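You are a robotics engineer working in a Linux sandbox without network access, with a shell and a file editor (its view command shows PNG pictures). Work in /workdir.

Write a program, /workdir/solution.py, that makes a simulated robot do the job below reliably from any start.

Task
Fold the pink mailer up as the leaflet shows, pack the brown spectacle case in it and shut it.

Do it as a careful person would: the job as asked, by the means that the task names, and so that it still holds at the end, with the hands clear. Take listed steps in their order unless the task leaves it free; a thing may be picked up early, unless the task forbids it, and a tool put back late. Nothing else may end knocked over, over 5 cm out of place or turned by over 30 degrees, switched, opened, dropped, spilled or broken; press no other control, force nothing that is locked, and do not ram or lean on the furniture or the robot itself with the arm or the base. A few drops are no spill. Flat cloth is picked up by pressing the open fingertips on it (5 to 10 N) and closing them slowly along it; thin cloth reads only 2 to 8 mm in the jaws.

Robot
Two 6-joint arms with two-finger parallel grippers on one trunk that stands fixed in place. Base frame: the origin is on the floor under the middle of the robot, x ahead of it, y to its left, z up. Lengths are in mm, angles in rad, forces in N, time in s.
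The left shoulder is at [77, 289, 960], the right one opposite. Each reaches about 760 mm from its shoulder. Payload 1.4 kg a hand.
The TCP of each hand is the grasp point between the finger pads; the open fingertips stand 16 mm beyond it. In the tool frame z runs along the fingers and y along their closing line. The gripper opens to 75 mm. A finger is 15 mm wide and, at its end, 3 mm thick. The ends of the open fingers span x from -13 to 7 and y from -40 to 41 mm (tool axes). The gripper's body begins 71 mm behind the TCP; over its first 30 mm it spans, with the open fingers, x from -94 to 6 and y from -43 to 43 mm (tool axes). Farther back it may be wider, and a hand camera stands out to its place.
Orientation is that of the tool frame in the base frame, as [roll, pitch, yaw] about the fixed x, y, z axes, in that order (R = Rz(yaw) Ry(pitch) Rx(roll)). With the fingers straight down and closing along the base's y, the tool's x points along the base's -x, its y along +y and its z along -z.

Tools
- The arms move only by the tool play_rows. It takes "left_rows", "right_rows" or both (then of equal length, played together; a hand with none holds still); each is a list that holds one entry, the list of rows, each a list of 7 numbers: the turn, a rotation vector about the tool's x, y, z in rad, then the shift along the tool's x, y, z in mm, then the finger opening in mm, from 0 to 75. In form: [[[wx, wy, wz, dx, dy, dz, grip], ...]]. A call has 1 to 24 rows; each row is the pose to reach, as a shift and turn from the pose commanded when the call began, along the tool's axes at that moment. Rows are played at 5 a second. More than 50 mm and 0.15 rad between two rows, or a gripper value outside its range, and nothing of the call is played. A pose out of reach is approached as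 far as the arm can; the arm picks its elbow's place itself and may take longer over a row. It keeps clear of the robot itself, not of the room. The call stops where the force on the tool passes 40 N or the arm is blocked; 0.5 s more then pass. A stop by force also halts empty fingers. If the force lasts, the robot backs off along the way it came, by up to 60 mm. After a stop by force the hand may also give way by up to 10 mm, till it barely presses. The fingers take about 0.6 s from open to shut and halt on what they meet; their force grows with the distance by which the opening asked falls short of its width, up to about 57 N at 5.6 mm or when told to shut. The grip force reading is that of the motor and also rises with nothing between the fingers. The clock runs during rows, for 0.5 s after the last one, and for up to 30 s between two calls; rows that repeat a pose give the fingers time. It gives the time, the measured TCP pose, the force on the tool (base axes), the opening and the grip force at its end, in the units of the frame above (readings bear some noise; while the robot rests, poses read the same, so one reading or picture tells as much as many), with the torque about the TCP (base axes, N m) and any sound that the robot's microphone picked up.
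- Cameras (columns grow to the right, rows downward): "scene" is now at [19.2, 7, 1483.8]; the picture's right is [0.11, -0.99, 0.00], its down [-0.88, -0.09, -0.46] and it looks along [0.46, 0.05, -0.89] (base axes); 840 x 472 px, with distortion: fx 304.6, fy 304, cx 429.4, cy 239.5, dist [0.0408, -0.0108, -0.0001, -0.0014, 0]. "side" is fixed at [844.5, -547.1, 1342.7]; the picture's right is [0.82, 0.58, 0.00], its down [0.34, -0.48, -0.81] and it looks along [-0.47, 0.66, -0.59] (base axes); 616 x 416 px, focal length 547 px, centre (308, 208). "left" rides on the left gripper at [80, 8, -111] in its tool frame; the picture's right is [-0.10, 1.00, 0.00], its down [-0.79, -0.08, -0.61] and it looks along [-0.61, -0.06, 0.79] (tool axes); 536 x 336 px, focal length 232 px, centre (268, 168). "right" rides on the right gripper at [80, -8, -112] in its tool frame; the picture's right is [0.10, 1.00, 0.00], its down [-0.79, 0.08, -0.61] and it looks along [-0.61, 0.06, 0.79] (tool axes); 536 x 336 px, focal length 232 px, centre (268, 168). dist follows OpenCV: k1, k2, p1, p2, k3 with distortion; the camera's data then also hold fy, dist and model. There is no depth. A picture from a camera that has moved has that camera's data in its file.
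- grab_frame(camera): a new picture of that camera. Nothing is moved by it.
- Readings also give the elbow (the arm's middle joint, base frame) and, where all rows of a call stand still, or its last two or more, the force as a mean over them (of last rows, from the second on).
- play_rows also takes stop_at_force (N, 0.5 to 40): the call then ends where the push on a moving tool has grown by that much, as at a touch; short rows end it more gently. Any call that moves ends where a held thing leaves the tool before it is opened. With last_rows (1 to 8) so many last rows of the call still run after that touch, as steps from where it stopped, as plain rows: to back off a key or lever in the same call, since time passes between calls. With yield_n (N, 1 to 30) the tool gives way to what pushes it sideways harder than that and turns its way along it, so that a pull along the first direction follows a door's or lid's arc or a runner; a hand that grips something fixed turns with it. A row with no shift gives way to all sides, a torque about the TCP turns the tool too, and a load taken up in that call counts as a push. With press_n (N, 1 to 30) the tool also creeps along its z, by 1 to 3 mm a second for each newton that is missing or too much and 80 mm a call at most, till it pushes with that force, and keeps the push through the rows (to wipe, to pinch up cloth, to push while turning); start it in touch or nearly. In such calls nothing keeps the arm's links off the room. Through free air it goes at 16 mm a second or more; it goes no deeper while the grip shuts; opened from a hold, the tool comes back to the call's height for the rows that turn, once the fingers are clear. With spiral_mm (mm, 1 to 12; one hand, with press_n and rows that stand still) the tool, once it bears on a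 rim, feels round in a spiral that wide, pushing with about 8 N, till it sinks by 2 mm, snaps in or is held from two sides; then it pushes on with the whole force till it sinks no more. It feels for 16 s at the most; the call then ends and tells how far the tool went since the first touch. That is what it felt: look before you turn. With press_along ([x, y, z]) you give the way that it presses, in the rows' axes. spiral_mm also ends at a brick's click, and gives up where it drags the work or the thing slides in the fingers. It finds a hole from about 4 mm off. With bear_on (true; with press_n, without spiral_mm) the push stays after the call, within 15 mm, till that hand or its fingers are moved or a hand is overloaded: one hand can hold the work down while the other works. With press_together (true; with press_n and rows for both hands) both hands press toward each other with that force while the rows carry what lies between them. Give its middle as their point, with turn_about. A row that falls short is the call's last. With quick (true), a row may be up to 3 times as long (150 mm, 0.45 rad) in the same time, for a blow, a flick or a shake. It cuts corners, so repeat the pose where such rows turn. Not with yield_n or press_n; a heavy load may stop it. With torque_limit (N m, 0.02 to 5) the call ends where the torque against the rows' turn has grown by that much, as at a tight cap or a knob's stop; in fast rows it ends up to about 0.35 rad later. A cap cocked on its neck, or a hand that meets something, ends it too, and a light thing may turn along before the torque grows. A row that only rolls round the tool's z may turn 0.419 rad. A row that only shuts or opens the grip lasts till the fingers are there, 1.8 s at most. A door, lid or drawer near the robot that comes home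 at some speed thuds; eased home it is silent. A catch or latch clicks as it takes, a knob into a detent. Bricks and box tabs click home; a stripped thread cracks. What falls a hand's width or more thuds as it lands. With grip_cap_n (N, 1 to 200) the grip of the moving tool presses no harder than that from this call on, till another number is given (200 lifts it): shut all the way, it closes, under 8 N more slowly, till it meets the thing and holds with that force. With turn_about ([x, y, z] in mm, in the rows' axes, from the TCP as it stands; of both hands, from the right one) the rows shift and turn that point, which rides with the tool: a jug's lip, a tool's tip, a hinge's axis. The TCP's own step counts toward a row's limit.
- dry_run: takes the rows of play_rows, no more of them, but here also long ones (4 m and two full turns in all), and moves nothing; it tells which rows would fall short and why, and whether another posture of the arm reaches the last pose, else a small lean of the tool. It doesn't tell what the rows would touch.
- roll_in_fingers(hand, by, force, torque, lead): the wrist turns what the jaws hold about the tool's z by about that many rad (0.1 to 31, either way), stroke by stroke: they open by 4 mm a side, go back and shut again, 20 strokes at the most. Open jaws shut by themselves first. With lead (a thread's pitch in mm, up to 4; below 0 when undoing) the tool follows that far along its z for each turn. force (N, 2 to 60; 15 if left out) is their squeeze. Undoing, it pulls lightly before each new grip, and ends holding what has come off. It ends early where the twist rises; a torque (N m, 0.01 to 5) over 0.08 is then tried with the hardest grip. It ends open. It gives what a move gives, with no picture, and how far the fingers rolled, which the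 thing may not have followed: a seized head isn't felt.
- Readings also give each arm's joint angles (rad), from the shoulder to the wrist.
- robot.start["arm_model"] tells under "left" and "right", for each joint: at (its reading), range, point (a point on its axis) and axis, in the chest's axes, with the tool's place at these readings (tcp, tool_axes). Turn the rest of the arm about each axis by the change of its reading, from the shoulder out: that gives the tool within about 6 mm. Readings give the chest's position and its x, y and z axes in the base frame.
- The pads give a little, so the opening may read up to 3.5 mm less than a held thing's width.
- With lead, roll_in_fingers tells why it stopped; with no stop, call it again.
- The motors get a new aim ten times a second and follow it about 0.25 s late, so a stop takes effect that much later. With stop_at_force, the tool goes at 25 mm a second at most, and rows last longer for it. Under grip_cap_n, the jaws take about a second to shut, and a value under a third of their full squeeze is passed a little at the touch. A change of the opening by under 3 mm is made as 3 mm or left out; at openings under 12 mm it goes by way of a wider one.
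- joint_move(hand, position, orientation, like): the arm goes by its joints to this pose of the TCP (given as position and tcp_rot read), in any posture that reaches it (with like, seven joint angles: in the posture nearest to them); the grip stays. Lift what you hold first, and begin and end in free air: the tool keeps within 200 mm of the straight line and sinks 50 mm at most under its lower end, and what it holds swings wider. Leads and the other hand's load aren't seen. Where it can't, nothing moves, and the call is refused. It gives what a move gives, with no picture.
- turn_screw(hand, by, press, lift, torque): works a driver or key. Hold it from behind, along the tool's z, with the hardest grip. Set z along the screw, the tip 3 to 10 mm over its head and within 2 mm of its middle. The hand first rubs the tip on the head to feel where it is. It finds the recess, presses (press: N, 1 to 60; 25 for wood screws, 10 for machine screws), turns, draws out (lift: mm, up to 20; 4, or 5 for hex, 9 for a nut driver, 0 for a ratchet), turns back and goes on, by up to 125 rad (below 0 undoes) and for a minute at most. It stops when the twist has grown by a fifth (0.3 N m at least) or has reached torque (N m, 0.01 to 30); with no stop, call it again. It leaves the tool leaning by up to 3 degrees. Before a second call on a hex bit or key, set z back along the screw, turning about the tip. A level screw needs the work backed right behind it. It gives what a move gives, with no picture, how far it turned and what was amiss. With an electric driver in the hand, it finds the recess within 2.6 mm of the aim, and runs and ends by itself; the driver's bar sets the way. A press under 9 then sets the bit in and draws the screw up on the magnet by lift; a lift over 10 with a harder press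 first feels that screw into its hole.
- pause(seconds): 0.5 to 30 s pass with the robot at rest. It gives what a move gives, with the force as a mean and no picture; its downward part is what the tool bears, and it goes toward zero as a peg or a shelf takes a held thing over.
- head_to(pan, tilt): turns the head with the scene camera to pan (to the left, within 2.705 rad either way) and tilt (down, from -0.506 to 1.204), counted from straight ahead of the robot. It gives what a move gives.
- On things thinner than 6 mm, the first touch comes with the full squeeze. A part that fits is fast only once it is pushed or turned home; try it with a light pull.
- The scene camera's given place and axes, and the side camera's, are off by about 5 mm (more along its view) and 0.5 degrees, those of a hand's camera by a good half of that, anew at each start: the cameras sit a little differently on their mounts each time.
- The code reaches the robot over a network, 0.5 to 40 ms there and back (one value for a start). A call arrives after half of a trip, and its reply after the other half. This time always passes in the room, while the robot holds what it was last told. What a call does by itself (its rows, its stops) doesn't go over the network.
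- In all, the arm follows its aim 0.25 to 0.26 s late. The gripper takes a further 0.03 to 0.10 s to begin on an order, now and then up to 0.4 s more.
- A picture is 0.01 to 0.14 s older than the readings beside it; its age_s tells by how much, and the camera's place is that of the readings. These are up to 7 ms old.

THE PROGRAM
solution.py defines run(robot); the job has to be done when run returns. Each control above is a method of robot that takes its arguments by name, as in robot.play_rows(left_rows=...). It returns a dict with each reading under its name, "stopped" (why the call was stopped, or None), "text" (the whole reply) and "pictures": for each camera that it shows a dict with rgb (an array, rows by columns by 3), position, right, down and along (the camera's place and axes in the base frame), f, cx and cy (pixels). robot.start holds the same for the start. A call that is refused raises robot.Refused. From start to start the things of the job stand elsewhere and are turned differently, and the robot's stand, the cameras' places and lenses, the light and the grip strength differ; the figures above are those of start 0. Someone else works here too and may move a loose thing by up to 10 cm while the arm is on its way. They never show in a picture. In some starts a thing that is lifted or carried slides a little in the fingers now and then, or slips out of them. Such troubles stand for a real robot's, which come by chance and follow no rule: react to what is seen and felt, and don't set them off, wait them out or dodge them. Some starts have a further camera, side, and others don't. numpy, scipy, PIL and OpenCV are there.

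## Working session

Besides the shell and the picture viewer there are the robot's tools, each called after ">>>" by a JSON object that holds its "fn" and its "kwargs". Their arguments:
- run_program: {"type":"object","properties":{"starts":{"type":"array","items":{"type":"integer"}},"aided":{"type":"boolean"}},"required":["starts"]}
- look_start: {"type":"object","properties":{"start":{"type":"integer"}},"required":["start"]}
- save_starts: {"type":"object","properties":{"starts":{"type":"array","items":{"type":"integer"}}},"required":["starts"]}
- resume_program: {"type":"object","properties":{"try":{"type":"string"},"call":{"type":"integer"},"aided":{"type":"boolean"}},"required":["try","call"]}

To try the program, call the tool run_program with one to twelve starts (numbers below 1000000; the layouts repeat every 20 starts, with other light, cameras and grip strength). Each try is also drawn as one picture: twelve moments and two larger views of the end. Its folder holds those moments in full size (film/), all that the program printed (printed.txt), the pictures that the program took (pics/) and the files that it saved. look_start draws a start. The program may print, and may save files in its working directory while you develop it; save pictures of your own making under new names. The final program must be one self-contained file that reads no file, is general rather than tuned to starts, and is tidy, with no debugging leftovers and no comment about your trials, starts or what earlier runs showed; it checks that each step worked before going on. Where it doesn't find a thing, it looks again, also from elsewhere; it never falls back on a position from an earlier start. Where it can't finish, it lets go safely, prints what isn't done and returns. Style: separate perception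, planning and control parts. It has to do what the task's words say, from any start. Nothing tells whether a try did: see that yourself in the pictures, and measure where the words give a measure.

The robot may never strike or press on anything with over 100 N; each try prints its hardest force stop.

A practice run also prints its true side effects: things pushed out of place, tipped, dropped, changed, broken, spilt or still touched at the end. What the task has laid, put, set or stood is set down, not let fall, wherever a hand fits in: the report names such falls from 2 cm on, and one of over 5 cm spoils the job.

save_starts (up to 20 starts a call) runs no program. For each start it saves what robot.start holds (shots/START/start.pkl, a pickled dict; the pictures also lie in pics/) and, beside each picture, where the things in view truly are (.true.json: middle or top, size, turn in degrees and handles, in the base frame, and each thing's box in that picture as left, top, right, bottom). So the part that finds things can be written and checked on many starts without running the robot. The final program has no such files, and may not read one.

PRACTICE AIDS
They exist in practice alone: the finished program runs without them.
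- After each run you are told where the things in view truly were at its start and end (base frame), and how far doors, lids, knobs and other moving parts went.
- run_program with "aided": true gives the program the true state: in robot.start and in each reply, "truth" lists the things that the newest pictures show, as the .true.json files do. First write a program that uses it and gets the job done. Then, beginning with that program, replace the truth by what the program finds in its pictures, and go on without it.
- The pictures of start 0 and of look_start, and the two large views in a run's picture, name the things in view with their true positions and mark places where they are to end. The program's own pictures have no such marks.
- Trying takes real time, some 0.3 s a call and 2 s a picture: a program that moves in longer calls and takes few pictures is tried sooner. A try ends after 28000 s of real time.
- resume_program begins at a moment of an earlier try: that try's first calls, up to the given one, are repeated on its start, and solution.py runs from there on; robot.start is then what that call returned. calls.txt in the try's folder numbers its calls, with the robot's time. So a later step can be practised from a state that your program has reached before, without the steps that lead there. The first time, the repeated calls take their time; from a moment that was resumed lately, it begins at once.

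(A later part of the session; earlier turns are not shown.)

>>> {"fn": "run_program", "kwargs": {"starts": [0,1,2,4,6,7], "aided": true}}

```text
start 0: the program ran to its end; ended at 385 s after 235 calls; force stops 0; side effects: sale mailer is still touched; picture: runs/049_start0/film.png
truly, at the start (base frame, mm): pink mailer middle [401.0, 27.0, 741.0], turned -80.0 degrees; brown spectacle case middle [606.0, -123.0, 756.0], turned -175.0 degrees; pink mailer inside top [405.0, 28.0, 743.0], turned -80.0 degrees; pink mailer left front ear middle [301.0, 131.0, 741.0], turned to -0.0 degrees (shut 90.0, open 0.0); pink mailer left outer wall middle [380.0, 149.0, 741.0], turned to -0.0 degrees (shut 90.0, open 0.0); pink mailer front wall middle [321.0, 13.0, 741.0], turned to 0.0 degrees (shut 90.0, open 0.0); pink mailer left wall top middle [375.0, 178.0, 741.0], turned to 0.0 degrees (shut 90.0, open 0.0); pink mailer left inner wall middle [370.0, 206.0, 741.0], turned to 0.0 degrees (shut 90.0, open 0.0); pink mailer right front ear middle [342.0, -105.0, 741.0], turned to -0.0 degrees (shut 90.0, open 0.0); pink mailer left back ear middle [460.0, 159.0, 741.0], turned to 0.0 degrees (shut 90.0, open 0.0); pink mailer right wall top middle [428.0, -123.0, 741.0], turned to 0.0 degrees (shut 90.0, open 0.0); pink mailer right outer wall middle [423.0, -95.0, 741.0], turned to -0.0 degrees (shut 90.0, open 0.0); pink mailer back wall middle [482.0, 41.0, 741.0], turned to -0.0 degrees (shut 90.0, open 0.0); pink mailer right inner wall middle [433.0, -151.0, 741.0], turned to 0.0 degrees (shut 90.0, open 0.0); pink mailer left lid wing middle [544.0, 159.0, 741.0], turned to 0.0 degrees (shut 90.0, open 0.0); pink mailer right back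 ear middle [501.0, -77.0, 741.0], turned to 0.0 degrees (shut 90.0, open 0.0)
truly, at the end (base frame, mm): pink mailer middle [376.0, -69.0, 741.0], turned -58.0 degrees; brown spectacle case middle [620.0, -304.0, 756.0], turned 171.0 degrees; pink mailer inside top [380.0, -67.0, 743.0], turned -58.0 degrees; pink mailer back wall middle [430.0, -35.0, 766.0], turned to 75.1 degrees (shut 90.0, open 0.0); pink mailer front wall middle [308.0, -112.0, 748.0], turned to 13.8 degrees (shut 90.0, open 0.0); pink mailer lid middle [447.0, -25.0, 844.0], turned to 0.5 degrees (shut 90.0, open 0.0); pink mailer left outer wall middle [311.0, 37.0, 742.0], turned to 0.1 degrees (shut 90.0, open 0.0); pink mailer left back ear middle [366.0, 66.0, 765.0], turned to -0.1 degrees (shut 90.0, open 0.0); pink mailer right outer wall middle [442.0, -174.0, 742.0], turned to 0.1 degrees (shut 90.0, open 0.0); pink mailer left front ear middle [245.0, -10.0, 748.0], turned to 0.8 degrees (shut 90.0, open 0.0); pink mailer right back ear middle [493.0, -137.0, 765.0], turned to -0.8 degrees (shut 90.0, open 0.0); pink mailer left wall top middle [295.0, 61.0, 742.0], turned to -0.0 degrees (shut 90.0, open 0.0); pink mailer left lid wing middle [392.0, 65.0, 845.0], turned to -1.3 degrees (shut 90.0, open 0.0); pink mailer right front ear middle [372.0, -212.0, 747.0], turned to -0.1 degrees (shut 90.0, open 0.0); pink mailer right lid wing middle [503.0, -114.0, 846.0], turned to 0.0 degrees (shut 90.0, open 0.0); pink mailer right wall top middle [457.0, -198.0, 742.0], turned to -0.2 degrees (shut 90.0, open 0.0)
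truly, parts that move: pink mailer left front ear turns from 90 (shut) to 0 (open) degrees: -0 at the start, -0 to 0.9 on the way, 0.8 at the end; pink mailer left outer wall turns from 90 (shut) to 0 (open) degrees: -0 at the start, -0.1 to 1.3 on the way, 0.1 at the end; pink mailer front wall turns from 90 (shut) to 0 (open) degrees: 0 at the start, 0 to 43.6 on the way, 13.8 at the end; pink mailer left wall top turns from 90 (shut) to 0 (open) degrees: 0 at the start, -0.2 to 14.1 on the way, -0 at the end; pink mailer left inner wall turns from 90 (shut) to 0 (open) degrees: 0 at the start, 0 to 48.1 on the way, 19 at the end; pink mailer right front ear turns from 90 (shut) to 0 (open) degrees: -0 at the start, -0.1 to -0 on the way, -0.1 at the end; pink mailer left back ear turns from 90 (shut) to 0 (open) degrees: 0 at the start, -5.6 to 5.5 on the way, -0.1 at the end; pink mailer right wall top turns from 90 (shut) to 0 (open) degrees: 0 at the start, -0.2 to 14.3 on the way, -0.2 at the end

start 1: the program ran to its end; ended at 507 s after 303 calls; force stops 1, the hardest at 49 N; side effects: none; picture: runs/049_start1/film.png
truly, at the start (base frame, mm): pink mailer middle [473.0, 84.0, 741.0], turned -68.0 degrees; brown spectacle case middle [722.0, -31.0, 756.0], turned -129.0 degrees; pink mailer inside top [477.0, 85.0, 743.0], turned -68.0 degrees; pink mailer left front ear middle [354.0, 165.0, 741.0], turned to -0.0 degrees (shut 90.0, open 0.0); pink mailer left outer wall middle [428.0, 199.0, 741.0], turned to -0.0 degrees (shut 90.0, open 0.0); pink mailer left wall top middle [417.0, 226.0, 741.0], turned to 0.0 degrees (shut 90.0, open 0.0); pink mailer left inner wall middle [407.0, 252.0, 741.0], turned to 0.0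 degrees (shut 90.0, open 0.0); pink mailer front wall middle [397.0, 54.0, 741.0], turned to 0.0 degrees (shut 90.0, open 0.0); pink mailer left back ear middle [505.0, 225.0, 741.0], turned to 0.0 degrees (shut 90.0, open 0.0); pink mailer right front ear middle [442.0, -57.0, 741.0], turned to -0.0 degrees (shut 90.0, open 0.0); pink mailer back wall middle [550.0, 114.0, 741.0], turned to -0.0 degrees (shut 90.0, open 0.0); pink mailer left lid wing middle [587.0, 242.0, 741.0], turned to 0.0 degrees (shut 90.0, open 0.0); pink mailer right outer wall middle [519.0, -31.0, 741.0], turned to -0.0 degrees (shut 90.0, open 0.0); pink mailer right wall top middle [529.0, -58.0, 741.0], turned to 0.0 degrees (shut 90.0, open 0.0); pink mailer right inner wall middle [540.0, -85.0, 741.0], turned to 0.0 degrees (shut 90.0, open 0.0); pink mailer lid middle [624.0, 144.0, 741.0], turned to -0.0 degrees (shut 90.0, open 0.0)
truly, at the end (base frame, mm): pink mailer middle [452.0, -39.0, 742.0], turned -73.0 degrees; brown spectacle case middle [760.0, -54.0, 756.0], turned -104.0 degrees; pink mailer inside top [456.0, -37.0, 743.0], turned -73.0 degrees; pink mailer left inner wall middle [399.0, 134.0, 748.0], turned to 15.3 degrees (shut 90.0, open 0.0); pink mailer right inner wall middle [505.0, -210.0, 750.0], turned to 19.6 degrees (shut 90.0, open 0.0); pink mailer left wall top middle [407.0, 107.0, 742.0], turned to -1.4 degrees (shut 90.0, open 0.0); pink mailer right front ear middle [410.0, -177.0, 741.0], turned to -0.0 degrees (shut 90.0, open 0.0); pink mailer right wall top middle [497.0, -185.0, 742.0], turned to -0.1 degrees (shut 90.0, open 0.0); pink mailer left front ear middle [340.0, 52.0, 742.0], turned to 0.1 degrees (shut 90.0, open 0.0); pink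 mailer left outer wall middle [416.0, 80.0, 742.0], turned to 0.2 degrees (shut 90.0, open 0.0); pink mailer right outer wall middle [489.0, -157.0, 742.0], turned to 0.0 degrees (shut 90.0, open 0.0); pink mailer left back ear middle [494.0, 99.0, 742.0], turned to 1.1 degrees (shut 90.0, open 0.0); pink mailer right back ear middle [564.0, -129.0, 742.0], turned to 0.2 degrees (shut 90.0, open 0.0); pink mailer front wall middle [374.0, -63.0, 742.0], turned to 0.0 degrees (shut 90.0, open 0.0); pink mailer left lid wing middle [578.0, 110.0, 742.0], turned to 0.0 degrees (shut 90.0, open 0.0); pink mailer back wall middle [531.0, -14.0, 742.0], turned to 0.0 degrees (shut 90.0, open 0.0)
truly, parts that move: pink mailer left front ear turns from 90 (shut) to 0 (open) degrees: -0 at the start, -0 to 0.1 on the way, 0.1 at the end; pink mailer left outer wall turns from 90 (shut) to 0 (open) degrees: -0 at the start, -0.1 to 0.2 on the way, 0.2 at the end; pink mailer left wall top turns from 90 (shut) to 0 (open) degrees: 0 at the start, -1.4 to 10.6 on the way, -1.4 at the end; pink mailer left inner wall turns from 90 (shut) to 0 (open) degrees: 0 at the start, -0.1 to 49.6 on the way, 15.3 at the end; pink mailer front wall turns from 90 (shut) to 0 (open) degrees: 0 at the start, 0 to 9 on the way, 0 at the end; pink mailer left back ear turns from 90 (shut) to 0 (open) degrees: 0 at the start, 0 to 1.2 on the way, 1.1 at the end; pink mailer right front ear turns from 90 (shut) to 0 (open) degrees: -0 at the start, -0 to 0.1 on the way, -0 at the end; pink mailer back wall turns from 90 (shut) to 0 (open) degrees: -0 at the start, -0 to 0.2 on the way, 0 at the end

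start 2: the program ran to its end; ended at 491 s after 294 calls; force stops 0; side effects: sale mailer is still touched; picture: runs/049_start2/film.png
truly, at the start (base frame, mm): pink mailer middle [283.0, 103.0, 741.0], turned -9.0 degrees; brown spectacle case middle [575.0, -129.0, 756.0], turned -60.0 degrees; pink mailer inside top [284.0, 107.0, 743.0], turned -9.0 degrees; pink mailer lid middle [308.0, 264.0, 741.0], turned to -0.0 degrees (shut 90.0, open 0.0); pink mailer back wall middle [296.0, 185.0, 741.0], turned to -0.0 degrees (shut 90.0, open 0.0); pink mailer right lid wing middle [412.0, 250.0, 741.0], turned to 0.0 degrees (shut 90.0, open 0.0); pink mailer right back ear middle [414.0, 165.0, 741.0], turned to 0.0 degrees (shut 90.0, open 0.0); pink mailer tuck flap middle [320.0, 340.0, 741.0], turned to -0.0 degrees (shut 90.0, open 0.0); pink mailer left lid wing middle [204.0, 281.0, 741.0], turned to 0.0 degrees (shut 90.0, open 0.0); pink mailer left back ear middle [177.0, 201.0, 741.0], turned to 0.0 degrees (shut 90.0, open 0.0); pink mailer right outer wall middle [406.0, 85.0, 741.0], turned to -0.0 degrees (shut 90.0, open 0.0); pink mailer right wall top middle [434.0, 80.0, 741.0], turned to 0.0 degrees (shut 90.0, open 0.0); pink mailer left outer wall middle [161.0, 122.0, 741.0], turned to -0.0 degrees (shut 90.0, open 0.0); pink mailer right inner wall middle [462.0, 76.0, 741.0], turned to 0.0 degrees (shut 90.0, open 0.0); pink mailer front wall middle [271.0, 22.0, 741.0], turned to 0.0 degrees (shut 90.0, open 0.0); pink mailer left wall top middle [132.0, 126.0, 741.0], turned to 0.0 degrees (shut 90.0, open 0.0)
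truly, at the end (base frame, mm): pink mailer middle [443.0, -122.0, 741.0], turned -77.0 degrees; brown spectacle case middle [650.0, -316.0, 756.0], turned -78.0 degrees; pink mailer inside top [447.0, -121.0, 743.0], turned -77.0 degrees; pink mailer back wall middle [523.0, -103.0, 742.0], turned to 0.0 degrees (shut 90.0, open 0.0); pink mailer front wall middle [363.0, -141.0, 742.0], turned to 0.9 degrees (shut 90.0, open 0.0); pink mailer left outer wall middle [414.0, -2.0, 742.0], turned to 0.1 degrees (shut 90.0, open 0.0); pink mailer left back ear middle [494.0, 13.0, 742.0], turned to 1.3 degrees (shut 90.0, open 0.0); pink mailer right outer wall middle [472.0, -243.0, 742.0], turned to 0.1 degrees (shut 90.0, open 0.0); pink mailer left front ear middle [337.0, -25.0, 742.0], turned to 0.3 degrees (shut 90.0, open 0.0); pink mailer left wall top middle [407.0, 26.0, 742.0], turned to 0.6 degrees (shut 90.0, open 0.0); pink mailer right back ear middle [549.0, -220.0, 742.0], turned to 0.0 degrees (shut 90.0, open 0.0); pink mailer right front ear middle [392.0, -257.0, 742.0], turned to -0.0 degrees (shut 90.0, open 0.0); pink mailer lid middle [601.0, -85.0, 742.0], turned to 0.3 degrees (shut 90.0, open 0.0); pink mailer right wall top middle [478.0, -271.0, 742.0], turned to -0.1 degrees (shut 90.0, open 0.0); pink mailer left inner wall middle [401.0, 53.0, 750.0], turned to 18.8 degrees (shut 90.0, open 0.0); pink mailer left lid wing middle [578.0, 18.0, 742.0], turned to -0.0 degrees (shut 90.0, open 0.0)
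truly, parts that move: pink mailer lid turns from 90 (shut) to 0 (open) degrees: -0 at the start, -0 to 0.4 on the way, 0.3 at the end; pink mailer back wall turns from 90 (shut) to 0 (open) degrees: -0 at the start, -0 to 0.1 on the way, 0 at the end; pink mailer right lid wing turns from 90 (shut) to 0 (open) degrees: 0 at the start, 0 to 0.1 on the way, 0.1 at the end; pink mailer right back ear turns from 90 (shut) to 0 (open) degrees: 0 at the start, 0 to 0.1 on the way, 0 at the end; pink mailer tuck flap turns from 90 (shut) to 0 (open) degrees: -0 at the start, -0 to -0 on the way, 0 at the end; pink mailer left lid wing turns from 90 (shut) to 0 (open) degrees: 0 at the start, -0.1 to 0.1 on the way, -0 at the end; pink mailer left back ear turns from 90 (shut) to 0 (open) degrees: 0 at the start, 0 to 1.3 on the way, 1.3 at the end; pink mailer right outer wall turns from 90 (shut) to 0 (open) degrees: -0 at the start, -0.1 to 0.1 on the way, 0.1 at the end

start 4: the program crashed; ended at 22 s after 13 calls; force stops 0; side effects: none; picture: runs/049_start4/film.png
truly, at the start (base frame, mm): pink mailer middle [247.0, 118.0, 741.0], turned -42.0 degrees; brown spectacle case middle [552.0, -35.0, 756.0], turned -73.0 degrees; pink mailer inside top [250.0, 121.0, 743.0], turned -42.0 degrees; pink mailer lid middle [356.0, 239.0, 741.0], turned to -0.0 degrees (shut 90.0, open 0.0); pink mailer back wall middle [302.0, 179.0, 741.0], turned to -0.0 degrees (shut 90.0, open 0.0); pink mailer left lid wing middle [279.0, 310.0, 741.0], turned to 0.0 degrees (shut 90.0, open 0.0); pink mailer left back ear middle [213.0, 258.0, 741.0], turned to 0.0 degrees (shut 90.0, open 0.0); pink mailer tuck flap middle [408.0, 295.0, 741.0], turned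 to -0.0 degrees (shut 90.0, open 0.0); pink mailer right lid wing middle [435.0, 169.0, 741.0], turned to 0.0 degrees (shut 90.0, open 0.0); pink mailer left outer wall middle [155.0, 202.0, 741.0], turned to -0.0 degrees (shut 90.0, open 0.0); pink mailer right back ear middle [390.0, 98.0, 741.0], turned to 0.0 degrees (shut 90.0, open 0.0); pink mailer left wall top middle [134.0, 221.0, 741.0], turned to 0.0 degrees (shut 90.0, open 0.0); pink mailer left inner wall middle [113.0, 240.0, 741.0], turned to 0.0 degrees (shut 90.0, open 0.0); leaflet middle [518.0, 439.0, 873.0], turned -47.0 degrees; pink mailer right outer wall middle [339.0, 35.0, 741.0], turned to -0.0 degrees (shut 90.0, open 0.0); pink mailer front wall middle [192.0, 58.0, 741.0], turned to 0.0 degrees (shut 90.0, open 0.0)
truly, at the end (base frame, mm): pink mailer middle [247.0, 118.0, 741.0], turned -42.0 degrees; brown spectacle case middle [552.0, -35.0, 756.0], turned -73.0 degrees; pink mailer inside top [250.0, 121.0, 743.0], turned -42.0 degrees; pink mailer left back ear middle [213.0, 258.0, 741.0], turned to 0.0 degrees (shut 90.0, open 0.0); pink mailer left wall top middle [134.0, 221.0, 741.0], turned to 0.0 degrees (shut 90.0, open 0.0); pink mailer left outer wall middle [155.0, 202.0, 741.0], turned to -0.0 degrees (shut 90.0, open 0.0); pink mailer left inner wall middle [113.0, 240.0, 741.0], turned to 0.0 degrees (shut 90.0, open 0.0); pink mailer left lid wing middle [279.0, 310.0, 741.0], turned to 0.0 degrees (shut 90.0, open 0.0); pink mailer back wall middle [302.0, 179.0, 741.0], turned to -0.0 degrees (shut 90.0, open 0.0); pink mailer lid middle [356.0, 239.0, 741.0], turned to -0.0 degrees (shut 90.0, open 0.0); pink mailer front wall middle [192.0, 58.0, 741.0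], turned to 0.0 degrees (shut 90.0, open 0.0); pink mailer tuck flap middle [408.0, 295.0, 741.0], turned to -0.0 degrees (shut 90.0, open 0.0); pink mailer right back ear middle [390.0, 98.0, 741.0], turned to 0.0 degrees (shut 90.0, open 0.0); pink mailer right lid wing middle [435.0, 169.0, 741.0], turned to 0.0 degrees (shut 90.0, open 0.0); pink mailer right outer wall middle [339.0, 35.0, 741.0], turned to -0.0 degrees (shut 90.0, open 0.0); pink mailer right front ear middle [281.0, -22.0, 741.0], turned to -0.0 degrees (shut 90.0, open 0.0)
truly, parts that move: pink mailer lid turns from 90 (shut) to 0 (open) degrees: -0 at the start, -0 to -0 on the way, -0 at the end; pink mailer back wall turns from 90 (shut) to 0 (open) degrees: -0 at the start, -0 to -0 on the way, -0 at the end; pink mailer left lid wing turns from 90 (shut) to 0 (open) degrees: 0 at the start, 0 to 0 on the way, 0 at the end; pink mailer left back ear turns from 90 (shut) to 0 (open) degrees: 0 at the start, 0 to 0 on the way, 0 at the end; pink mailer tuck flap turns from 90 (shut) to 0 (open) degrees: -0 at the start, -0 to -0 on the way, -0 at the end; pink mailer right lid wing turns from 90 (shut) to 0 (open) degrees: 0 at the start, 0 to 0 on the way, 0 at the end; pink mailer left outer wall turns from 90 (shut) to 0 (open) degrees: -0 at the start, -0 to -0 on the way, -0 at the end; pink mailer right back ear turns from 90 (shut) to 0 (open) degrees: 0 at the start, 0 to 0 on the way, 0 at the end
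Traceback (most recent call last):
  File "solution.py", line 1574, in run
    b = Aided(robot); b.survey()
                      ~~~~~~~~^^
  File "solution.py", line 1543, in survey
    Bench.survey(self); TRUTH['off'] = self.frame @ inverse(TRUTH['F'])
    ~~~~~~~~~~~~^^^^^^
  File "solution.py", line 1211, in survey
    self.hands.swing(**{side: (joints, OPEN)})
    ~~~~~~~~~~~~~~~~^^^^^^^^^^^^^^^^^^^^^^^^^^
  File "solution.py", line 739, in swing
    self.play(paths)
    ~~~~~~~~~^^^^^^^
  File "solution.py", line 787, in play
    raise Trouble(stop or "a hand fell short of its place")
<run_path>.Trouble: a hand fell short of its place

start 6: the program ran to its end; ended at 379 s after 229 calls; force stops 0; side effects: none; picture: runs/049_start6/film.png
truly, at the start (base frame, mm): pink mailer middle [375.0, 155.0, 741.0], turned -53.0 degrees; brown spectacle case middle [625.0, 82.0, 756.0], turned -34.0 degrees; pink mailer inside top [379.0, 157.0, 743.0], turned -53.0 degrees; pink mailer left wall top middle [283.0, 277.0, 741.0], turned to 0.0 degrees (shut 90.0, open 0.0); pink mailer left outer wall middle [301.0, 254.0, 741.0], turned to -0.0 degrees (shut 90.0, open 0.0); pink mailer left inner wall middle [266.0, 300.0, 741.0], turned to 0.0 degrees (shut 90.0, open 0.0); pink mailer left front ear middle [239.0, 202.0, 741.0], turned to -0.0 degrees (shut 90.0, open 0.0); pink mailer left back ear middle [368.0, 299.0, 741.0], turned to 0.0 degrees (shut 90.0, open 0.0); pink mailer front wall middle [310.0, 106.0, 741.0], turned to 0.0 degrees (shut 90.0, open 0.0); pink mailer back wall middle [441.0, 204.0, 741.0], turned to -0.0 degrees (shut 90.0, open 0.0); pink mailer left lid wing middle [443.0, 338.0, 741.0], turned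 to 0.0 degrees (shut 90.0, open 0.0); pink mailer lid middle [505.0, 253.0, 741.0], turned to -0.0 degrees (shut 90.0, open 0.0); pink mailer right outer wall middle [450.0, 56.0, 741.0], turned to -0.0 degrees (shut 90.0, open 0.0); pink mailer right front ear middle [383.0, 11.0, 741.0], turned to -0.0 degrees (shut 90.0, open 0.0); pink mailer right back ear middle [512.0, 108.0, 741.0], turned to 0.0 degrees (shut 90.0, open 0.0); pink mailer tuck flap middle [567.0, 299.0, 741.0], turned to -0.0 degrees (shut 90.0, open 0.0)
truly, at the end (base frame, mm): pink mailer middle [397.0, 83.0, 742.0], turned -67.0 degrees; brown spectacle case middle [639.0, 5.0, 756.0], turned 5.0 degrees; pink mailer inside top [400.0, 85.0, 743.0], turned -67.0 degrees; pink mailer left inner wall middle [324.0, 249.0, 742.0], turned to -0.0 degrees (shut 90.0, open 0.0); pink mailer left wall top middle [336.0, 223.0, 742.0], turned to -0.0 degrees (shut 90.0, open 0.0); pink mailer left outer wall middle [347.0, 197.0, 742.0], turned to 0.0 degrees (shut 90.0, open 0.0); pink mailer left front ear middle [275.0, 161.0, 742.0], turned to 0.0 degrees (shut 90.0, open 0.0); pink mailer left back ear middle [423.0, 225.0, 742.0], turned to 0.0 degrees (shut 90.0, open 0.0); pink mailer left lid wing middle [505.0, 245.0, 742.0], turned to 0.0 degrees (shut 90.0, open 0.0); pink mailer front wall middle [322.0, 51.0, 742.0], turned to 0.1 degrees (shut 90.0, open 0.0); pink mailer back wall middle [472.0, 116.0, 742.0], turned to 0.0 degrees (shut 90.0, open 0.0); pink mailer lid middle [546.0, 148.0, 742.0], turned to -0.0 degrees (shut 90.0, open 0.0); pink mailer right outer wall middle [446.0, -31.0, 742.0], turned to 0.1 degrees (shut 90.0, open 0.0); pink mailer tuck flap middle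 [616.0, 178.0, 742.0], turned to 0.0 degrees (shut 90.0, open 0.0); pink mailer right front ear middle [370.0, -59.0, 742.0], turned to 0.0 degrees (shut 90.0, open 0.0); pink mailer right back ear middle [518.0, 6.0, 742.0], turned to 0.0 degrees (shut 90.0, open 0.0)
truly, parts that move: pink mailer left wall top turns from 90 (shut) to 0 (open) degrees: 0 at the start, 0 to 0 on the way, -0 at the end; pink mailer left outer wall turns from 90 (shut) to 0 (open) degrees: -0 at the start, -0 to -0 on the way, 0 at the end; pink mailer left inner wall turns from 90 (shut) to 0 (open) degrees: 0 at the start, 0 to 0 on the way, -0 at the end; pink mailer left front ear turns from 90 (shut) to 0 (open) degrees: -0 at the start, -0 to -0 on the way, 0 at the end; pink mailer left back ear turns from 90 (shut) to 0 (open) degrees: 0 at the start, 0 to 0 on the way, 0 at the end; pink mailer front wall turns from 90 (shut) to 0 (open) degrees: 0 at the start, 0 to 9.9 on the way, 0.1 at the end; pink mailer back wall turns from 90 (shut) to 0 (open) degrees: -0 at the start, -0 to -0 on the way, 0 at the end; pink mailer left lid wing turns from 90 (shut) to 0 (open) degrees: 0 at the start, 0 to 0.1 on the way, 0 at the end

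start 7: the program ran to its end; ended at 290 s after 184 calls; force stops 0; side effects: none; picture: runs/049_start7/film.png
truly, at the start (base frame, mm): pink mailer middle [417.0, -6.0, 741.0], turned -12.0 degrees; brown spectacle case middle [655.0, -174.0, 756.0], turned -77.0 degrees; pink mailer inside top [418.0, -2.0, 743.0], turned -12.0 degrees; pink mailer left back ear middle [317.0, 98.0, 741.0], turned to 0.0 degrees (shut 90.0, open 0.0); pink mailer left lid wing middle [348.0, 176.0, 741.0], turned to 0.0 degrees (shut 90.0, open 0.0); pink mailer left outer wall middle [296.0, 20.0, 741.0], turned to -0.0 degrees (shut 90.0, open 0.0); pink mailer left wall top middle [268.0, 26.0, 741.0], turned to 0.0 degrees (shut 90.0, open 0.0); pink mailer front wall middle [400.0, -86.0, 741.0], turned to 0.0 degrees (shut 90.0, open 0.0); pink mailer left inner wall middle [240.0, 32.0, 741.0], turned to 0.0 degrees (shut 90.0, open 0.0); pink mailer back wall middle [434.0, 75.0, 741.0], turned to -0.0 degrees (shut 90.0, open 0.0); pink mailer left front ear middle [284.0, -60.0, 741.0], turned to -0.0 degrees (shut 90.0, open 0.0); pink mailer lid middle [451.0, 153.0, 741.0], turned to -0.0 degrees (shut 90.0, open 0.0); pink mailer right front ear middle [518.0, -109.0, 741.0], turned to -0.0 degrees (shut 90.0, open 0.0); pink mailer tuck flap middle [467.0, 228.0, 741.0], turned to -0.0 degrees (shut 90.0, open 0.0); pink mailer right lid wing middle [554.0, 133.0, 741.0], turned to 0.0 degrees (shut 90.0, open 0.0); pink mailer right outer wall middle [539.0, -31.0, 741.0], turned to -0.0 degrees (shut 90.0, open 0.0)
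truly, at the end (base frame, mm): pink mailer middle [404.0, -30.0, 742.0], turned -69.0 degrees; brown spectacle case middle [635.0, -287.0, 756.0], turned -85.0 degrees; pink mailer inside top [408.0, -29.0, 743.0], turned -69.0 degrees; pink mailer left inner wall middle [338.0, 138.0, 742.0], turned to 0.1 degrees (shut 90.0, open 0.0); pink mailer left wall top middle [349.0, 112.0, 742.0], turned to -0.1 degrees (shut 90.0, open 0.0); pink mailer left outer wall middle [359.0, 85.0, 742.0], turned to 0.0 degrees (shut 90.0, open 0.0); pink mailer left front ear middle [285.0, 52.0, 742.0], turned to 0.0 degrees (shut 90.0, open 0.0); pink mailer left back ear middle [436.0, 110.0, 742.0], turned to 0.1 degrees (shut 90.0, open 0.0); pink mailer left lid wing middle [519.0, 127.0, 742.0], turned to 0.1 degrees (shut 90.0, open 0.0); pink mailer front wall middle [328.0, -60.0, 742.0], turned to 1.8 degrees (shut 90.0, open 0.0); pink mailer back wall middle [481.0, -1.0, 742.0], turned to 0.0 degrees (shut 90.0, open 0.0); pink mailer lid middle [555.0, 29.0, 742.0], turned to -0.0 degrees (shut 90.0, open 0.0); pink mailer tuck flap middle [627.0, 56.0, 742.0], turned to 0.0 degrees (shut 90.0, open 0.0); pink mailer right outer wall middle [449.0, -146.0, 742.0], turned to 0.1 degrees (shut 90.0, open 0.0); pink mailer right front ear middle [372.0, -171.0, 742.0], turned to 0.0 degrees (shut 90.0, open 0.0); pink mailer right back ear middle [523.0, -112.0, 742.0], turned to 0.0 degrees (shut 90.0, open 0.0)
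truly, parts that move: pink mailer left back ear turns from 90 (shut) to 0 (open) degrees: 0 at the start, 0 to 0.1 on the way, 0.1 at the end; pink mailer left lid wing turns from 90 (shut) to 0 (open) degrees: 0 at the start, 0 to 0.1 on the way, 0.1 at the end; pink mailer left outer wall turns from 90 (shut) to 0 (open) degrees: -0 at the start, -0 to -0 on the way, 0 at the end; pink mailer left wall top turns from 90 (shut) to 0 (open) degrees: 0 at the start, -0.1 to 0 on the way, -0.1 at the end; pink mailer front wall turns from 90 (shut) to 0 (open) degrees: 0 at the start, -0.1 to 15.5 on the way, 1.8 at the end; pink mailer left inner wall turns from 90 (shut) to 0 (open) degrees: 0 at the start, 0 to 0.1 on the way, 0.1 at the end; pink mailer back wall turns from 90 (shut) to 0 (open) degrees: -0 at the start, -0 to -0 on the way, 0 at the end; pink mailer left front ear turns from 90 (shut) to 0 (open) degrees: -0 at the start, -0 to -0 on the way, 0 at the end
```

```bash
cd /workdir/runs; for d in $(ls -d * | tail -6); do echo "#### $d"; grep -v "^  [lr] \|^clamp\|^up " $d/out.txt | cut -c1-200; done
```

```text
#### 049_start0
calibrated [8, 8] 1.19
work [425. -20.]
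case [ 619. -110.] 7 goal [ 630. -279.] [606.0, -123.0, 756.0] -175.0 0
case [ 632. -289.] -6 goal [ 630. -279.] [620.0, -304.0, 756.0] 171.0 0
LOOK1 call 78 t117 at 426,-12,-71 moved [ 1. -0. -2.] vs [-0.  1. -1.] 0.93 
LOOK2 call 100 t153 at 421,-13,-71 moved [ 0. -1. -5.] vs [-0.  1. -1.] 0.93 front=5
LOOK3 call 124 t191 at 422,-12,-71 moved [-0. -1.  1.] vs [-0.  1. -1.] 0.93 front=16
LOOK4 call 149 t233 at 423,-15,-70 moved [ 0.  3. -0.] vs [ 0.  0. -1.] 0.92 LI=19 front=16
LOOK5 call 174 t275 at 422,-10,-71 moved [-1. -5.  1.] vs [ 0.  1. -1.] 0.92 LI=19 RI=20 front=16
seesaw  r t285 tip [-25. -94.   2.] err [-0. -5. -1.] rot 1 f [ 1. -2. 10.] w0/43N box [ 1. -0. -2.] LI=19 RI=20 front=12
under   l t292 tip [-78. 123.   9.] err [-0. -1. -1.] rot 0 f [-1. -1.  2.] w75/0N box [ 1. -0. -2.] LI=19 RI=20 front=12
hold    r t296 tip [ -8. -13.  -2.] err [ 2. -5. -4.] rot 1 f [ 0. -3. 22.] w0/42N box [1. 0. 1.] LI=19 RI=20 LW=12 front=14 back=13 lid=2
end     l t305 tip [-88.  59.  60.] err [ -6.  -2. -12.] rot 3 f [ 1.  4. -4.] w75/0N box [1. 0. 1.] LI=19 RI=20 LW=6 front=14 back=92 lid=3
LOOK6 call 199 t318 at 420,-10,-70 moved [ 1. -0. -1.] vs [ 0. -1. -2.] 0.92 LI=19 RI=20 front=14 back=43
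aside   l t353 tip [-75.  22.  24.] err [ -7.   3. -16.] rot 5 f [1. 1. 1.] w0/43N box [ 10.  28. -29.] LI=19 RI=20 front=14 back=77
end     l t358 tip [-71.  18.  10.] err [-3. 13. -8.] rot 3 f [-1. -2.  1.] w0/43N box [ 14.  31. -37.] LI=19 RI=20 front=13 back=76
in      l t364 tip [-83.  17.  11.] err [-15.  -4. -29.] rot 6 f [-1.  0.  1.] w0/43N box [ 14.  31. -37.] LI=19 RI=20 front=14 back=76
LOOK7 call 232 t377 at 388,-57,-57 moved [ 14.  33. -46.] vs [-0. -1. -1.] 0.82 LI=19 RI=20 front=14 back=75
TROUBLE the right hand can't reach its place
#### 049_start1
calibrated [8, 8] 0.65
work [425.  85.]
case [731. -29.] 51 goal [ 630. -174.] [722.0, -31.0, 756.0] -129.0 0
case [731. -28.] 51 goal [ 630. -174.] [722.0, -31.0, 756.0] -129.0 0
  !! t112 ['stopped in row 3 (right hand): the force on the tool passed its limit at 49 N (the readings are from after the stop); the commanded pose is now the measured one']
TROUBLE stopped in row 3 (right hand): the force on the tool passed its limit at 49 N (the readings are from after the stop); the commanded pose is now the measured one
LOOK1 call 85 t137 at 435,85,-69 moved [ 0.  3. -2.] vs [ 0.  1. -0.] 0.91 
LOOK2 call 105 t172 at 431,83,-69 moved [ 0.  0. -5.] vs [0. 1. 0.] 0.91 
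LOOK3 call 125 t207 at 427,81,-68 moved [ 0.  0. -4.] vs [1. 1. 0.] 0.90 
LOOK4 call 145 t242 at 420,79,-68 moved [ 0. -0. -7.] vs [-0.  1.  1.] 0.89 
LOOK5 call 165 t277 at 416,77,-68 moved [ 0.  0. -5.] vs [0. 1. 1.] 0.89 
LOOK6 call 190 t320 at 416,77,-68 moved [ 0.  0. -0.] vs [0. 1. 0.] 0.88 LI=20
LOOK7 call 215 t361 at 415,80,-68 moved [-0. -3.  0.] vs [1. 0. 1.] 0.88 LI=20 RI=20
seesaw  r t369 tip [-24. -90.   1.] err [ 1. -2. -1.] rot 1 f [-0. -0.  8.] w0/44N box [-1. -0. -1.] LI=20 RI=20
under   l t376 tip [-78. 124.   9.] err [ 0.  0. -1.] rot 0 f [-1. -3.  2.] w75/0N box [-1. -0. -1.] LI=20 RI=20
hold    r t381 tip [ -6. -16.  -3.] err [ 4. -8. -5.] rot 2 f [ 0. -2. 21.] w0/44N box [-1. -0. -1.] LI=20 RI=20
end     l t390 tip [-83.  59.  72.] err [-1. -1. -1.] rot 0 f [ 0.  2. -3.] w75/0N box [-1. -0. -1.] LI=20 RI=20
LOOK8 call 240 t402 at 416,80,-68 moved [0. 0. 0.] vs [ 1. -0.  0.] 0.87 LI=20 RI=20
aside   l t438 tip [-74.  34.  24.] err [ -6.  14. -16.] rot 5 f [ 0.  1. -0.] w0/45N box [ -2. 159.  -1.] LI=20 lid=3 RI=20
end     l t443 tip [-70.  17.  10.] err [-2. 12. -7.] rot 3 f [-2. -2.  1.] w0/45N box [ -2. 159.  -1.] LI=20 lid=3 RI=20
in      l t449 tip [-80.  22.  15.] err [-12.   2. -26.] rot 6 f [-1. -1.  0.] w0/44N box [ -5. 123.  -0.] LI=15 RI=20
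LOOK9 call 273 t462 at 460,-37,-72 moved [ -4. 125.  -3.] vs [ 0. -0.  0.] 0.88 LI=15 RI=20
end     r t494 tip [ 62. -15.  14.] err [ 1. -2. -5.] rot 1 f [ 0. -0.  1.] w20/0N box [-0.  0. -0.] LI=15 RI=20
LOOK10 call 303 t507 at 461,-37,-72 moved [0. 1. 1.] vs [1. 0. 1.] 0.85 LI=15 RI=20
#### 049_start2
calibrated [7, 6] 0.96
work [425. -20.]
case [ 573. -139.] 119 goal [ 630. -279.] [575.0, -129.0, 756.0] -60.0 0
case [ 631. -278.] -68 goal [ 630. -279.] [637.0, -266.0, 756.0] -68.0 0
LOOK1 call 78 t123 at 413,-1,-56 moved [1. 1. 1.] vs [-0.  0.  1.] 0.93 
LOOK2 call 98 t146 at 426,-16,-67 moved [-1. -4.  0.] vs [-1.  1.  1.] 0.95 
LOOK3 call 119 t180 at 422,-17,-67 moved [ 0. -1. -5.] vs [-0.  1.  0.] 0.94 
LOOK4 call 140 t215 at 418,-18,-67 moved [ 0. -1. -3.] vs [-0.  1.  1.] 0.93 
LOOK5 call 161 t252 at 414,-19,-67 moved [ 0. -1. -5.] vs [-0.  1.  0.] 0.93 
LOOK6 call 182 t287 at 410,-21,-67 moved [ 0. -0. -4.] vs [-0.  1.  1.] 0.93 
LOOK7 call 206 t329 at 409,-20,-67 moved [ 0. -1. -0.] vs [-1.  0.  0.] 0.90 LI=18
LOOK8 call 231 t373 at 408,-16,-68 moved [-1. -4.  0.] vs [0. 1. 0.] 0.91 LI=18 RI=20
seesaw  r t384 tip [-25. -91.   2.] err [-0. -3. -1.] rot 0 f [ 1. -3. 11.] w0/38N box [ 1. -1. -0.] LI=18 RI=20
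under   l t391 tip [-77. 124.  10.] err [1. 0. 0.] rot 0 f [-1. -1.  1.] w75/0N box [ 1. -1. -0.] LI=18 RI=20
hold    r t395 tip [ -9. -18.  -3.] err [  1. -10.  -5.] rot 3 f [ 1. -6. 25.] w0/38N box [ 1. -1. -0.] LI=18 RI=20
end     l t404 tip [-82.  61.  74.] err [0. 1. 1.] rot 0 f [ 0.  1. -1.] w75/0N box [ 1. -1. -0.] LI=18 RI=20
LOOK9 call 256 t418 at 408,-16,-68 moved [ 0.  0. -0.] vs [-1.  1.  0.] 0.90 LI=18 RI=20
aside   l t456 tip [-75.  34.  23.] err [ -7.  14. -17.] rot 5 f [1. 2. 0.] w0/41N box [ -6. 162.   3.] LI=18 RI=20
end     l t461 tip [-71.  20.  11.] err [-3. 15. -7.] rot 3 f [-0. -0.  1.] w0/42N box [ -6. 162.   3.] LI=18 RI=20
in      l t467 tip [-87.  19.  13.] err [-19.  -1. -28.] rot 6 f [0. 2. 1.] w0/42N box [ -9. 115.  -1.] LI=18 RI=20
LOOK10 call 291 t482 at 445,-127,-78 moved [-10. 117.  -8.] vs [ 0.  1. -1.] 0.91 LI=19 RI=20
TROUBLE the right hand can't reach its place
#### 049_start4
  !! t22 ["left hand out of reach, approached as far as the arm can: row 9 (row 9: the arm would meet the robot's body; short by 10.0 mm and 0.052 rad)"]
#### 049_start6
calibrated [8, 6] 0.84
work [425.  90.]
case [633.  86.] -32 goal [ 630. -169.] [625.0, 82.0, 756.0] -34.0 0
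case [633.  86.] -32 goal [ 630. -169.] [625.0, 82.0, 756.0] -34.0 0
case [634.  86.] -32 goal [ 630. -169.] [625.0, 83.0, 756.0] -34.0 0
case [636.  86.] -32 goal [ 630. -169.] [626.0, 83.0, 756.0] -34.0 0
TROUBLE the case won't slide to its place
LOOK1 call 125 t206 at 424,103,-65 moved [ 1.  1. -0.] vs [-0.  0. -0.] 0.85 
LOOK2 call 145 t230 at 426,95,-68 moved [1. 2. 2.] vs [ 0.  0. -0.] 0.84 
LOOK3 call 165 t265 at 422,93,-67 moved [ 0. -0. -5.] vs [-0.  1. -1.] 0.81 
LOOK4 call 185 t299 at 417,91,-67 moved [ 0.  0. -5.] vs [ 0.  1. -0.] 0.83 
LOOK5 call 205 t334 at 413,90,-66 moved [ 1. -0. -4.] vs [-0.  0. -0.] 0.83 
LOOK6 call 225 t369 at 406,87,-66 moved [ 1. -0. -8.] vs [ 0.  0. -1.] 0.82 
  !! t379 ["left hand out of reach, approached as far as the arm can: row 2 (row 2: the arm would meet the robot's body; short by 6.0 mm and 0.017 rad)"]
TROUBLE a hand fell short of its place
#### 049_start7
calibrated [8, 8] 0.77
work [425. -20.]
case [ 654. -163.] -75 goal [ 630. -279.] [655.0, -174.0, 756.0] -77.0 0
case [ 635. -277.] -82 goal [ 630. -279.] [635.0, -287.0, 756.0] -85.0 0
LOOK1 call 78 t121 at 435,-26,-57 moved [ 0. -2.  0.] vs [-0.  0.  0.] 0.95 
LOOK2 call 98 t144 at 428,-21,-68 moved [ 1.  1. -0.] vs [-0. -0.  1.] 0.95 
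LOOK3 call 118 t177 at 423,-21,-68 moved [ 0. -2. -5.] vs [-0. -0.  0.] 0.95 
LOOK4 call 139 t211 at 417,-21,-68 moved [ 0. -2. -6.] vs [-0.  0.  0.] 0.94 
LOOK5 call 159 t245 at 409,-23,-67 moved [ 0. -2. -8.] vs [ 0.  0. -0.] 0.94 
LOOK6 call 180 t280 at 403,-23,-67 moved [ 0. -2. -5.] vs [ 0.  1. -0.] 0.93 front=2
  !! t290 ["left hand out of reach, approached as far as the arm can: row 2 (row 2: the arm would meet the robot's body; short by 11.0 mm and 0.035 rad)"]
TROUBLE a hand fell short of its place
```

```bash
cd /workdir/runs; for d in 049_start0 049_start1 049_start2 049_start7; do echo "## $d"; grep "^clamp\|^up " $d/out.txt | cut -c1-170; done; grep -A14 "^LOOK6" 049_start0/out.txt | cut -c1-150; grep -B3 -A3 "^aside" 049_start0/out.txt | cut -c1-150
```

```text
## 049_start0
clamp   l t132 tip [ -47. -114.   -1.] err [-3. -1. -1.] rot 1 f [ 0.  0. 21.] w65/11N box [ 0. -1. -1.] 
up      l t147 tip [-44. -60.   7.] err [ -0.  16. -13.] rot 3 f [ 2.  3. 18.] w23/0N box [ 0. -1. -4.] front=5
clamp   l t169 tip [ -47. -114.   -2.] err [-4. -2. -1.] rot 1 f [-0.  0. 21.] w65/11N box [ 0. -2. -1.] front=5
up      l t185 tip [-45. -74.  17.] err [ -2.  -3. -10.] rot 1 f [ 0. -3. 19.] w47/10N box [ 0. -1.  1.] front=44
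clamp   l t207 tip [-216.   -5.   -2.] err [-4. -2. -1.] rot 2 f [ 1.  0. 21.] w69/8N box [-1. -3.  1.] front=16
up      l t227 tip [-171.   -3.   19.] err [ -5.  -1. -10.] rot 1 f [-4. -0. 18.] w44/13N box [0. 1. 2.] LI=48 front=16
clamp   r t250 tip [207.  -8.  -5.] err [-0. -1.  0.] rot 1 f [ 0. -0. 20.] w68/13N box [-0.  1.  1.] LI=19 front=16
up      r t268 tip [168.  -6.  17.] err [ 6.  0. -9.] rot 0 f [ 4.  0. 18.] w45/8N box [-0. -1.  1.] LI=19 RI=50 front=16
## 049_start1
clamp   l t154 tip [ -46. -115.   -1.] err [-3. -4. -1.] rot 3 f [-0. -0. 22.] w66/10N box [-0. -1. -2.] 
up      l t165 tip [-44. -63.   5.] err [-1. 13. -9.] rot 2 f [-0.  4. 16.] w21/0N box [-0. -0. -5.] 
clamp   l t189 tip [ -45. -114.   -0.] err [-2. -3. -0.] rot 2 f [-1. -0. 21.] w67/10N box [-0. -1. -2.] 
up      l t200 tip [-45. -65.   6.] err [-1. 11. -8.] rot 2 f [-1.  1. 17.] w30/0N box [-0. -1. -4.] 
clamp   l t223 tip [ -46. -114.   -0.] err [-2. -2. -0.] rot 2 f [-0. -0. 22.] w66/11N box [-1. -1. -1.] 
up      l t235 tip [-45. -60.   3.] err [ -1.  17. -10.] rot 3 f [ 0.  3. 15.] w8/0N box [-1. -1. -7.] 
clamp   l t259 tip [ -48. -115.   -1.] err [-4. -3. -1.] rot 2 f [-1.  0. 21.] w66/9N box [ 0. -0. -2.] 
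up      l t270 tip [-45. -66.   5.] err [-1. 11. -8.] rot 3 f [-1.  2. 18.] w25/0N box [ 0. -1. -5.] 
clamp   l t294 tip [-214.   -5.   -2.] err [-3. -3. -0.] rot 2 f [ 1. -1. 24.] w68/10N box [-0. -3. -1.] 
up      l t313 tip [-174.   -4.   19.] err [ -9.  -2. -11.] rot 2 f [-4. -0. 16.] w44/9N box [-0. -2. -0.] LI=50
clamp   r t336 tip [209.  -5.  -3.] err [-0. -1. -0.] rot 1 f [ 1. -2. 23.] w67/11N box [-0.  0. -1.] LI=20
up      r t354 tip [170.  -6.  18.] err [  6.  -2. -10.] rot 1 f [ 3. -1. 19.] w45/8N box [-0. -1. -0.] LI=20 RI=50
## 049_start2
clamp   l t161 tip [ -44. -113.    1.] err [-3. -1. -1.] rot 2 f [-1. -2. 22.] w66/12N box [ 1. -0. -2.] 
up      l t173 tip [-43. -58.   7.] err [ -1.  18. -12.] rot 3 f [-0.  4. 18.] w17/0N box [ 1. -1. -6.] 
clamp   l t195 tip [ -46. -112.    1.] err [-3. -0. -1.] rot 1 f [-1.  0. 21.] w67/8N box [ 0. -0. -2.] 
up      l t208 tip [-44. -60.   8.] err [ -1.  16. -10.] rot 3 f [-0.  3. 17.] w24/0N box [ 0. -1. -4.] 
clamp   l t231 tip [ -45. -113.    1.] err [-2. -1. -0.] rot 1 f [-0. -0. 22.] w67/10N box [ 0. -0. -2.] 
up      l t244 tip [-44. -57.   6.] err [ -1.  18. -13.] rot 3 f [-2.  3. 18.] w14/0N box [ 0. -1. -5.] 
clamp   l t268 tip [ -44. -113.    1.] err [-2. -1. -1.] rot 1 f [-0. -0. 22.] w67/10N box [ 0. -1. -3.] 
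up      l t280 tip [-44. -59.   8.] err [ -2.  17. -11.] rot 3 f [-1.  4. 16.] w20/0N box [ 0. -1. -5.] 
clamp   l t304 tip [-216.   -3.   -1.] err [-7. -1. -0.] rot 3 f [ 0. -0. 21.] w63/8N box [ 0. -6. -1.] 
up      l t322 tip [-174.   -4.   19.] err [-4. -2. -8.] rot 1 f [-3.  0. 18.] w49/10N box [ 0. -5. -1.] LT=2 LI=44
clamp   r t345 tip [208.  -5.  -5.] err [ 3. -1. -1.] rot 2 f [ 1.  1. 18.] w64/11N box [ 1.  1. -1.] LI=18
up      r t365 tip [169.  -3.  16.] err [  6.   1. -10.] rot 1 f [ 3.  1. 15.] w44/12N box [-0. -1.  0.] LI=18 RI=48
## 049_start7
clamp   l t159 tip [ -46. -117.   -2.] err [-3. -3. -1.] rot 2 f [ 0.  0. 22.] w69/13N box [ 0. -1. -1.] 
up      l t171 tip [-45. -67.   4.] err [-2. 12. -8.] rot 2 f [ 0.  5. 17.] w30/0N box [ 0. -1. -4.] 
clamp   l t193 tip [ -46. -117.   -3.] err [-3. -3. -2.] rot 2 f [ 1. -0. 21.] w68/13N box [ 0. -0. -1.] 
up      l t205 tip [-45. -63.   4.] err [ -2.  14. -12.] rot 3 f [ 1.  4. 17.] w18/0N box [ 0. -1. -6.] 
clamp   l t226 tip [ -46. -117.   -2.] err [-3. -3. -1.] rot 2 f [-1.  1. 21.] w69/12N box [ 0. -1. -1.] 
up      l t239 tip [-45. -62.   3.] err [ -2.  16. -10.] rot 2 f [ 0.  4. 17.] w12/0N box [ 0. -1. -8.] 
clamp   l t260 tip [ -46. -116.   -2.] err [-3. -2. -0.] rot 1 f [ 1.  1. 17.] w69/10N box [-0. -0. -1.] 
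up      l t274 tip [-46. -63.   5.] err [ -3.  14. -11.] rot 2 f [ 0.  2. 16.] w23/0N box [-0. -1. -5.] front=2
LOOK6 call 199 t318 at 420,-10,-70 moved [ 1. -0. -1.] vs [ 0. -1. -2.] 0.92 LI=19 RI=20 front=14 back=43
  l [-86. 118.  29.] err [ -9.   3. -11.] F1+2 box [-2.  3.  5.] LW=3 back=53
  l [-85. 100.  40.] err [ -8.  -6. -11.] F0+3 box [-3.  3.  6.] LW=5 back=64
  l [-83.  87.  49.] err [-6. -9. -9.] F1+3 box [-4.  5.  8.] LBE=3 LW=1 back=72 lid=0
  l [-84.  80.  57.] err [-7. -5. -8.] F2+2 box [-4.  5.  8.] LBE=6 LW=-6 back=76 lid=-1
  l [-83.  74.  59.] err [-8.  2. -7.] F3+3 box [-4.  5.  8.] LBE=2 LW=-15 back=82 lid=-2
  l [-73.  37.  64.] err [  1. -22.  -1.] F4-2 box [-3.  5.  7.] LO=0 LBE=1 LW=-1 back=119 lid=2
  l [-70.  41.  64.] err [ 2. -7.  3.] F5-3 box [-3.  5.  7.] back=116
  l [-70.  39.  53.] err [-0.  0. -2.] F5-3 box [-3.  5.  8.] back=122
  l [-71.  33.  44.] err [-3.  1. -5.] F6-4 box [-3.  5.  8.] LBE=0 back=132
  l [-71.  34.  40.] err [-3.  7. -6.] F7-3 box [-3.  5.  8.] LBE=-1 back=134
  l [-71.  34.  38.] err [-3. 11. -5.] F8-2 box [-3.  5.  8.] LBE=-2 back=136
  l [-70.  34.  34.] err [-2. 14. -6.] F8-1 box [-3.  5.  8.] LBE=-6 back=138
aside   l t353 tip [-75.  22.  24.] err [ -7.   3. -16.] rot 5 f [1. 1. 1.] w0/43N box [ 10.  28. -29.] LI=19 RI=20 front=14 back=77
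  l [-87.   5.   8.] err [-19. -10. -27.] F8-6 box [ 13.  29. -33.] back=76
  l [-71.  34.  40.] err [-3.  7. -6.] F7-3 box [-3.  5.  8.] LBE=-1 back=134
  l [-71.  34.  38.] err [-3. 11. -5.] F8-2 box [-3.  5.  8.] LBE=-2 back=136
  l [-70.  34.  34.] err [-2. 14. -6.] F8-1 box [-3.  5.  8.] LBE=-6 back=138
aside   l t353 tip [-75.  22.  24.] err [ -7.   3. -16.] rot 5 f [1. 1. 1.] w0/43N box [ 10.  28. -29.] LI=19 RI=20 front=14 back=77
  l [-87.   5.   8.] err [-19. -10. -27.] F8-6 box [ 13.  29. -33.] back=76
  l [-72.  25.  20.] err [ -4.  14. -10.] F8-6 box [ 13.  29. -33.] 
  l [-69.  23.  18.] err [-1. 14. -7.] F8-6 box [ 13.  29. -34.] 
```

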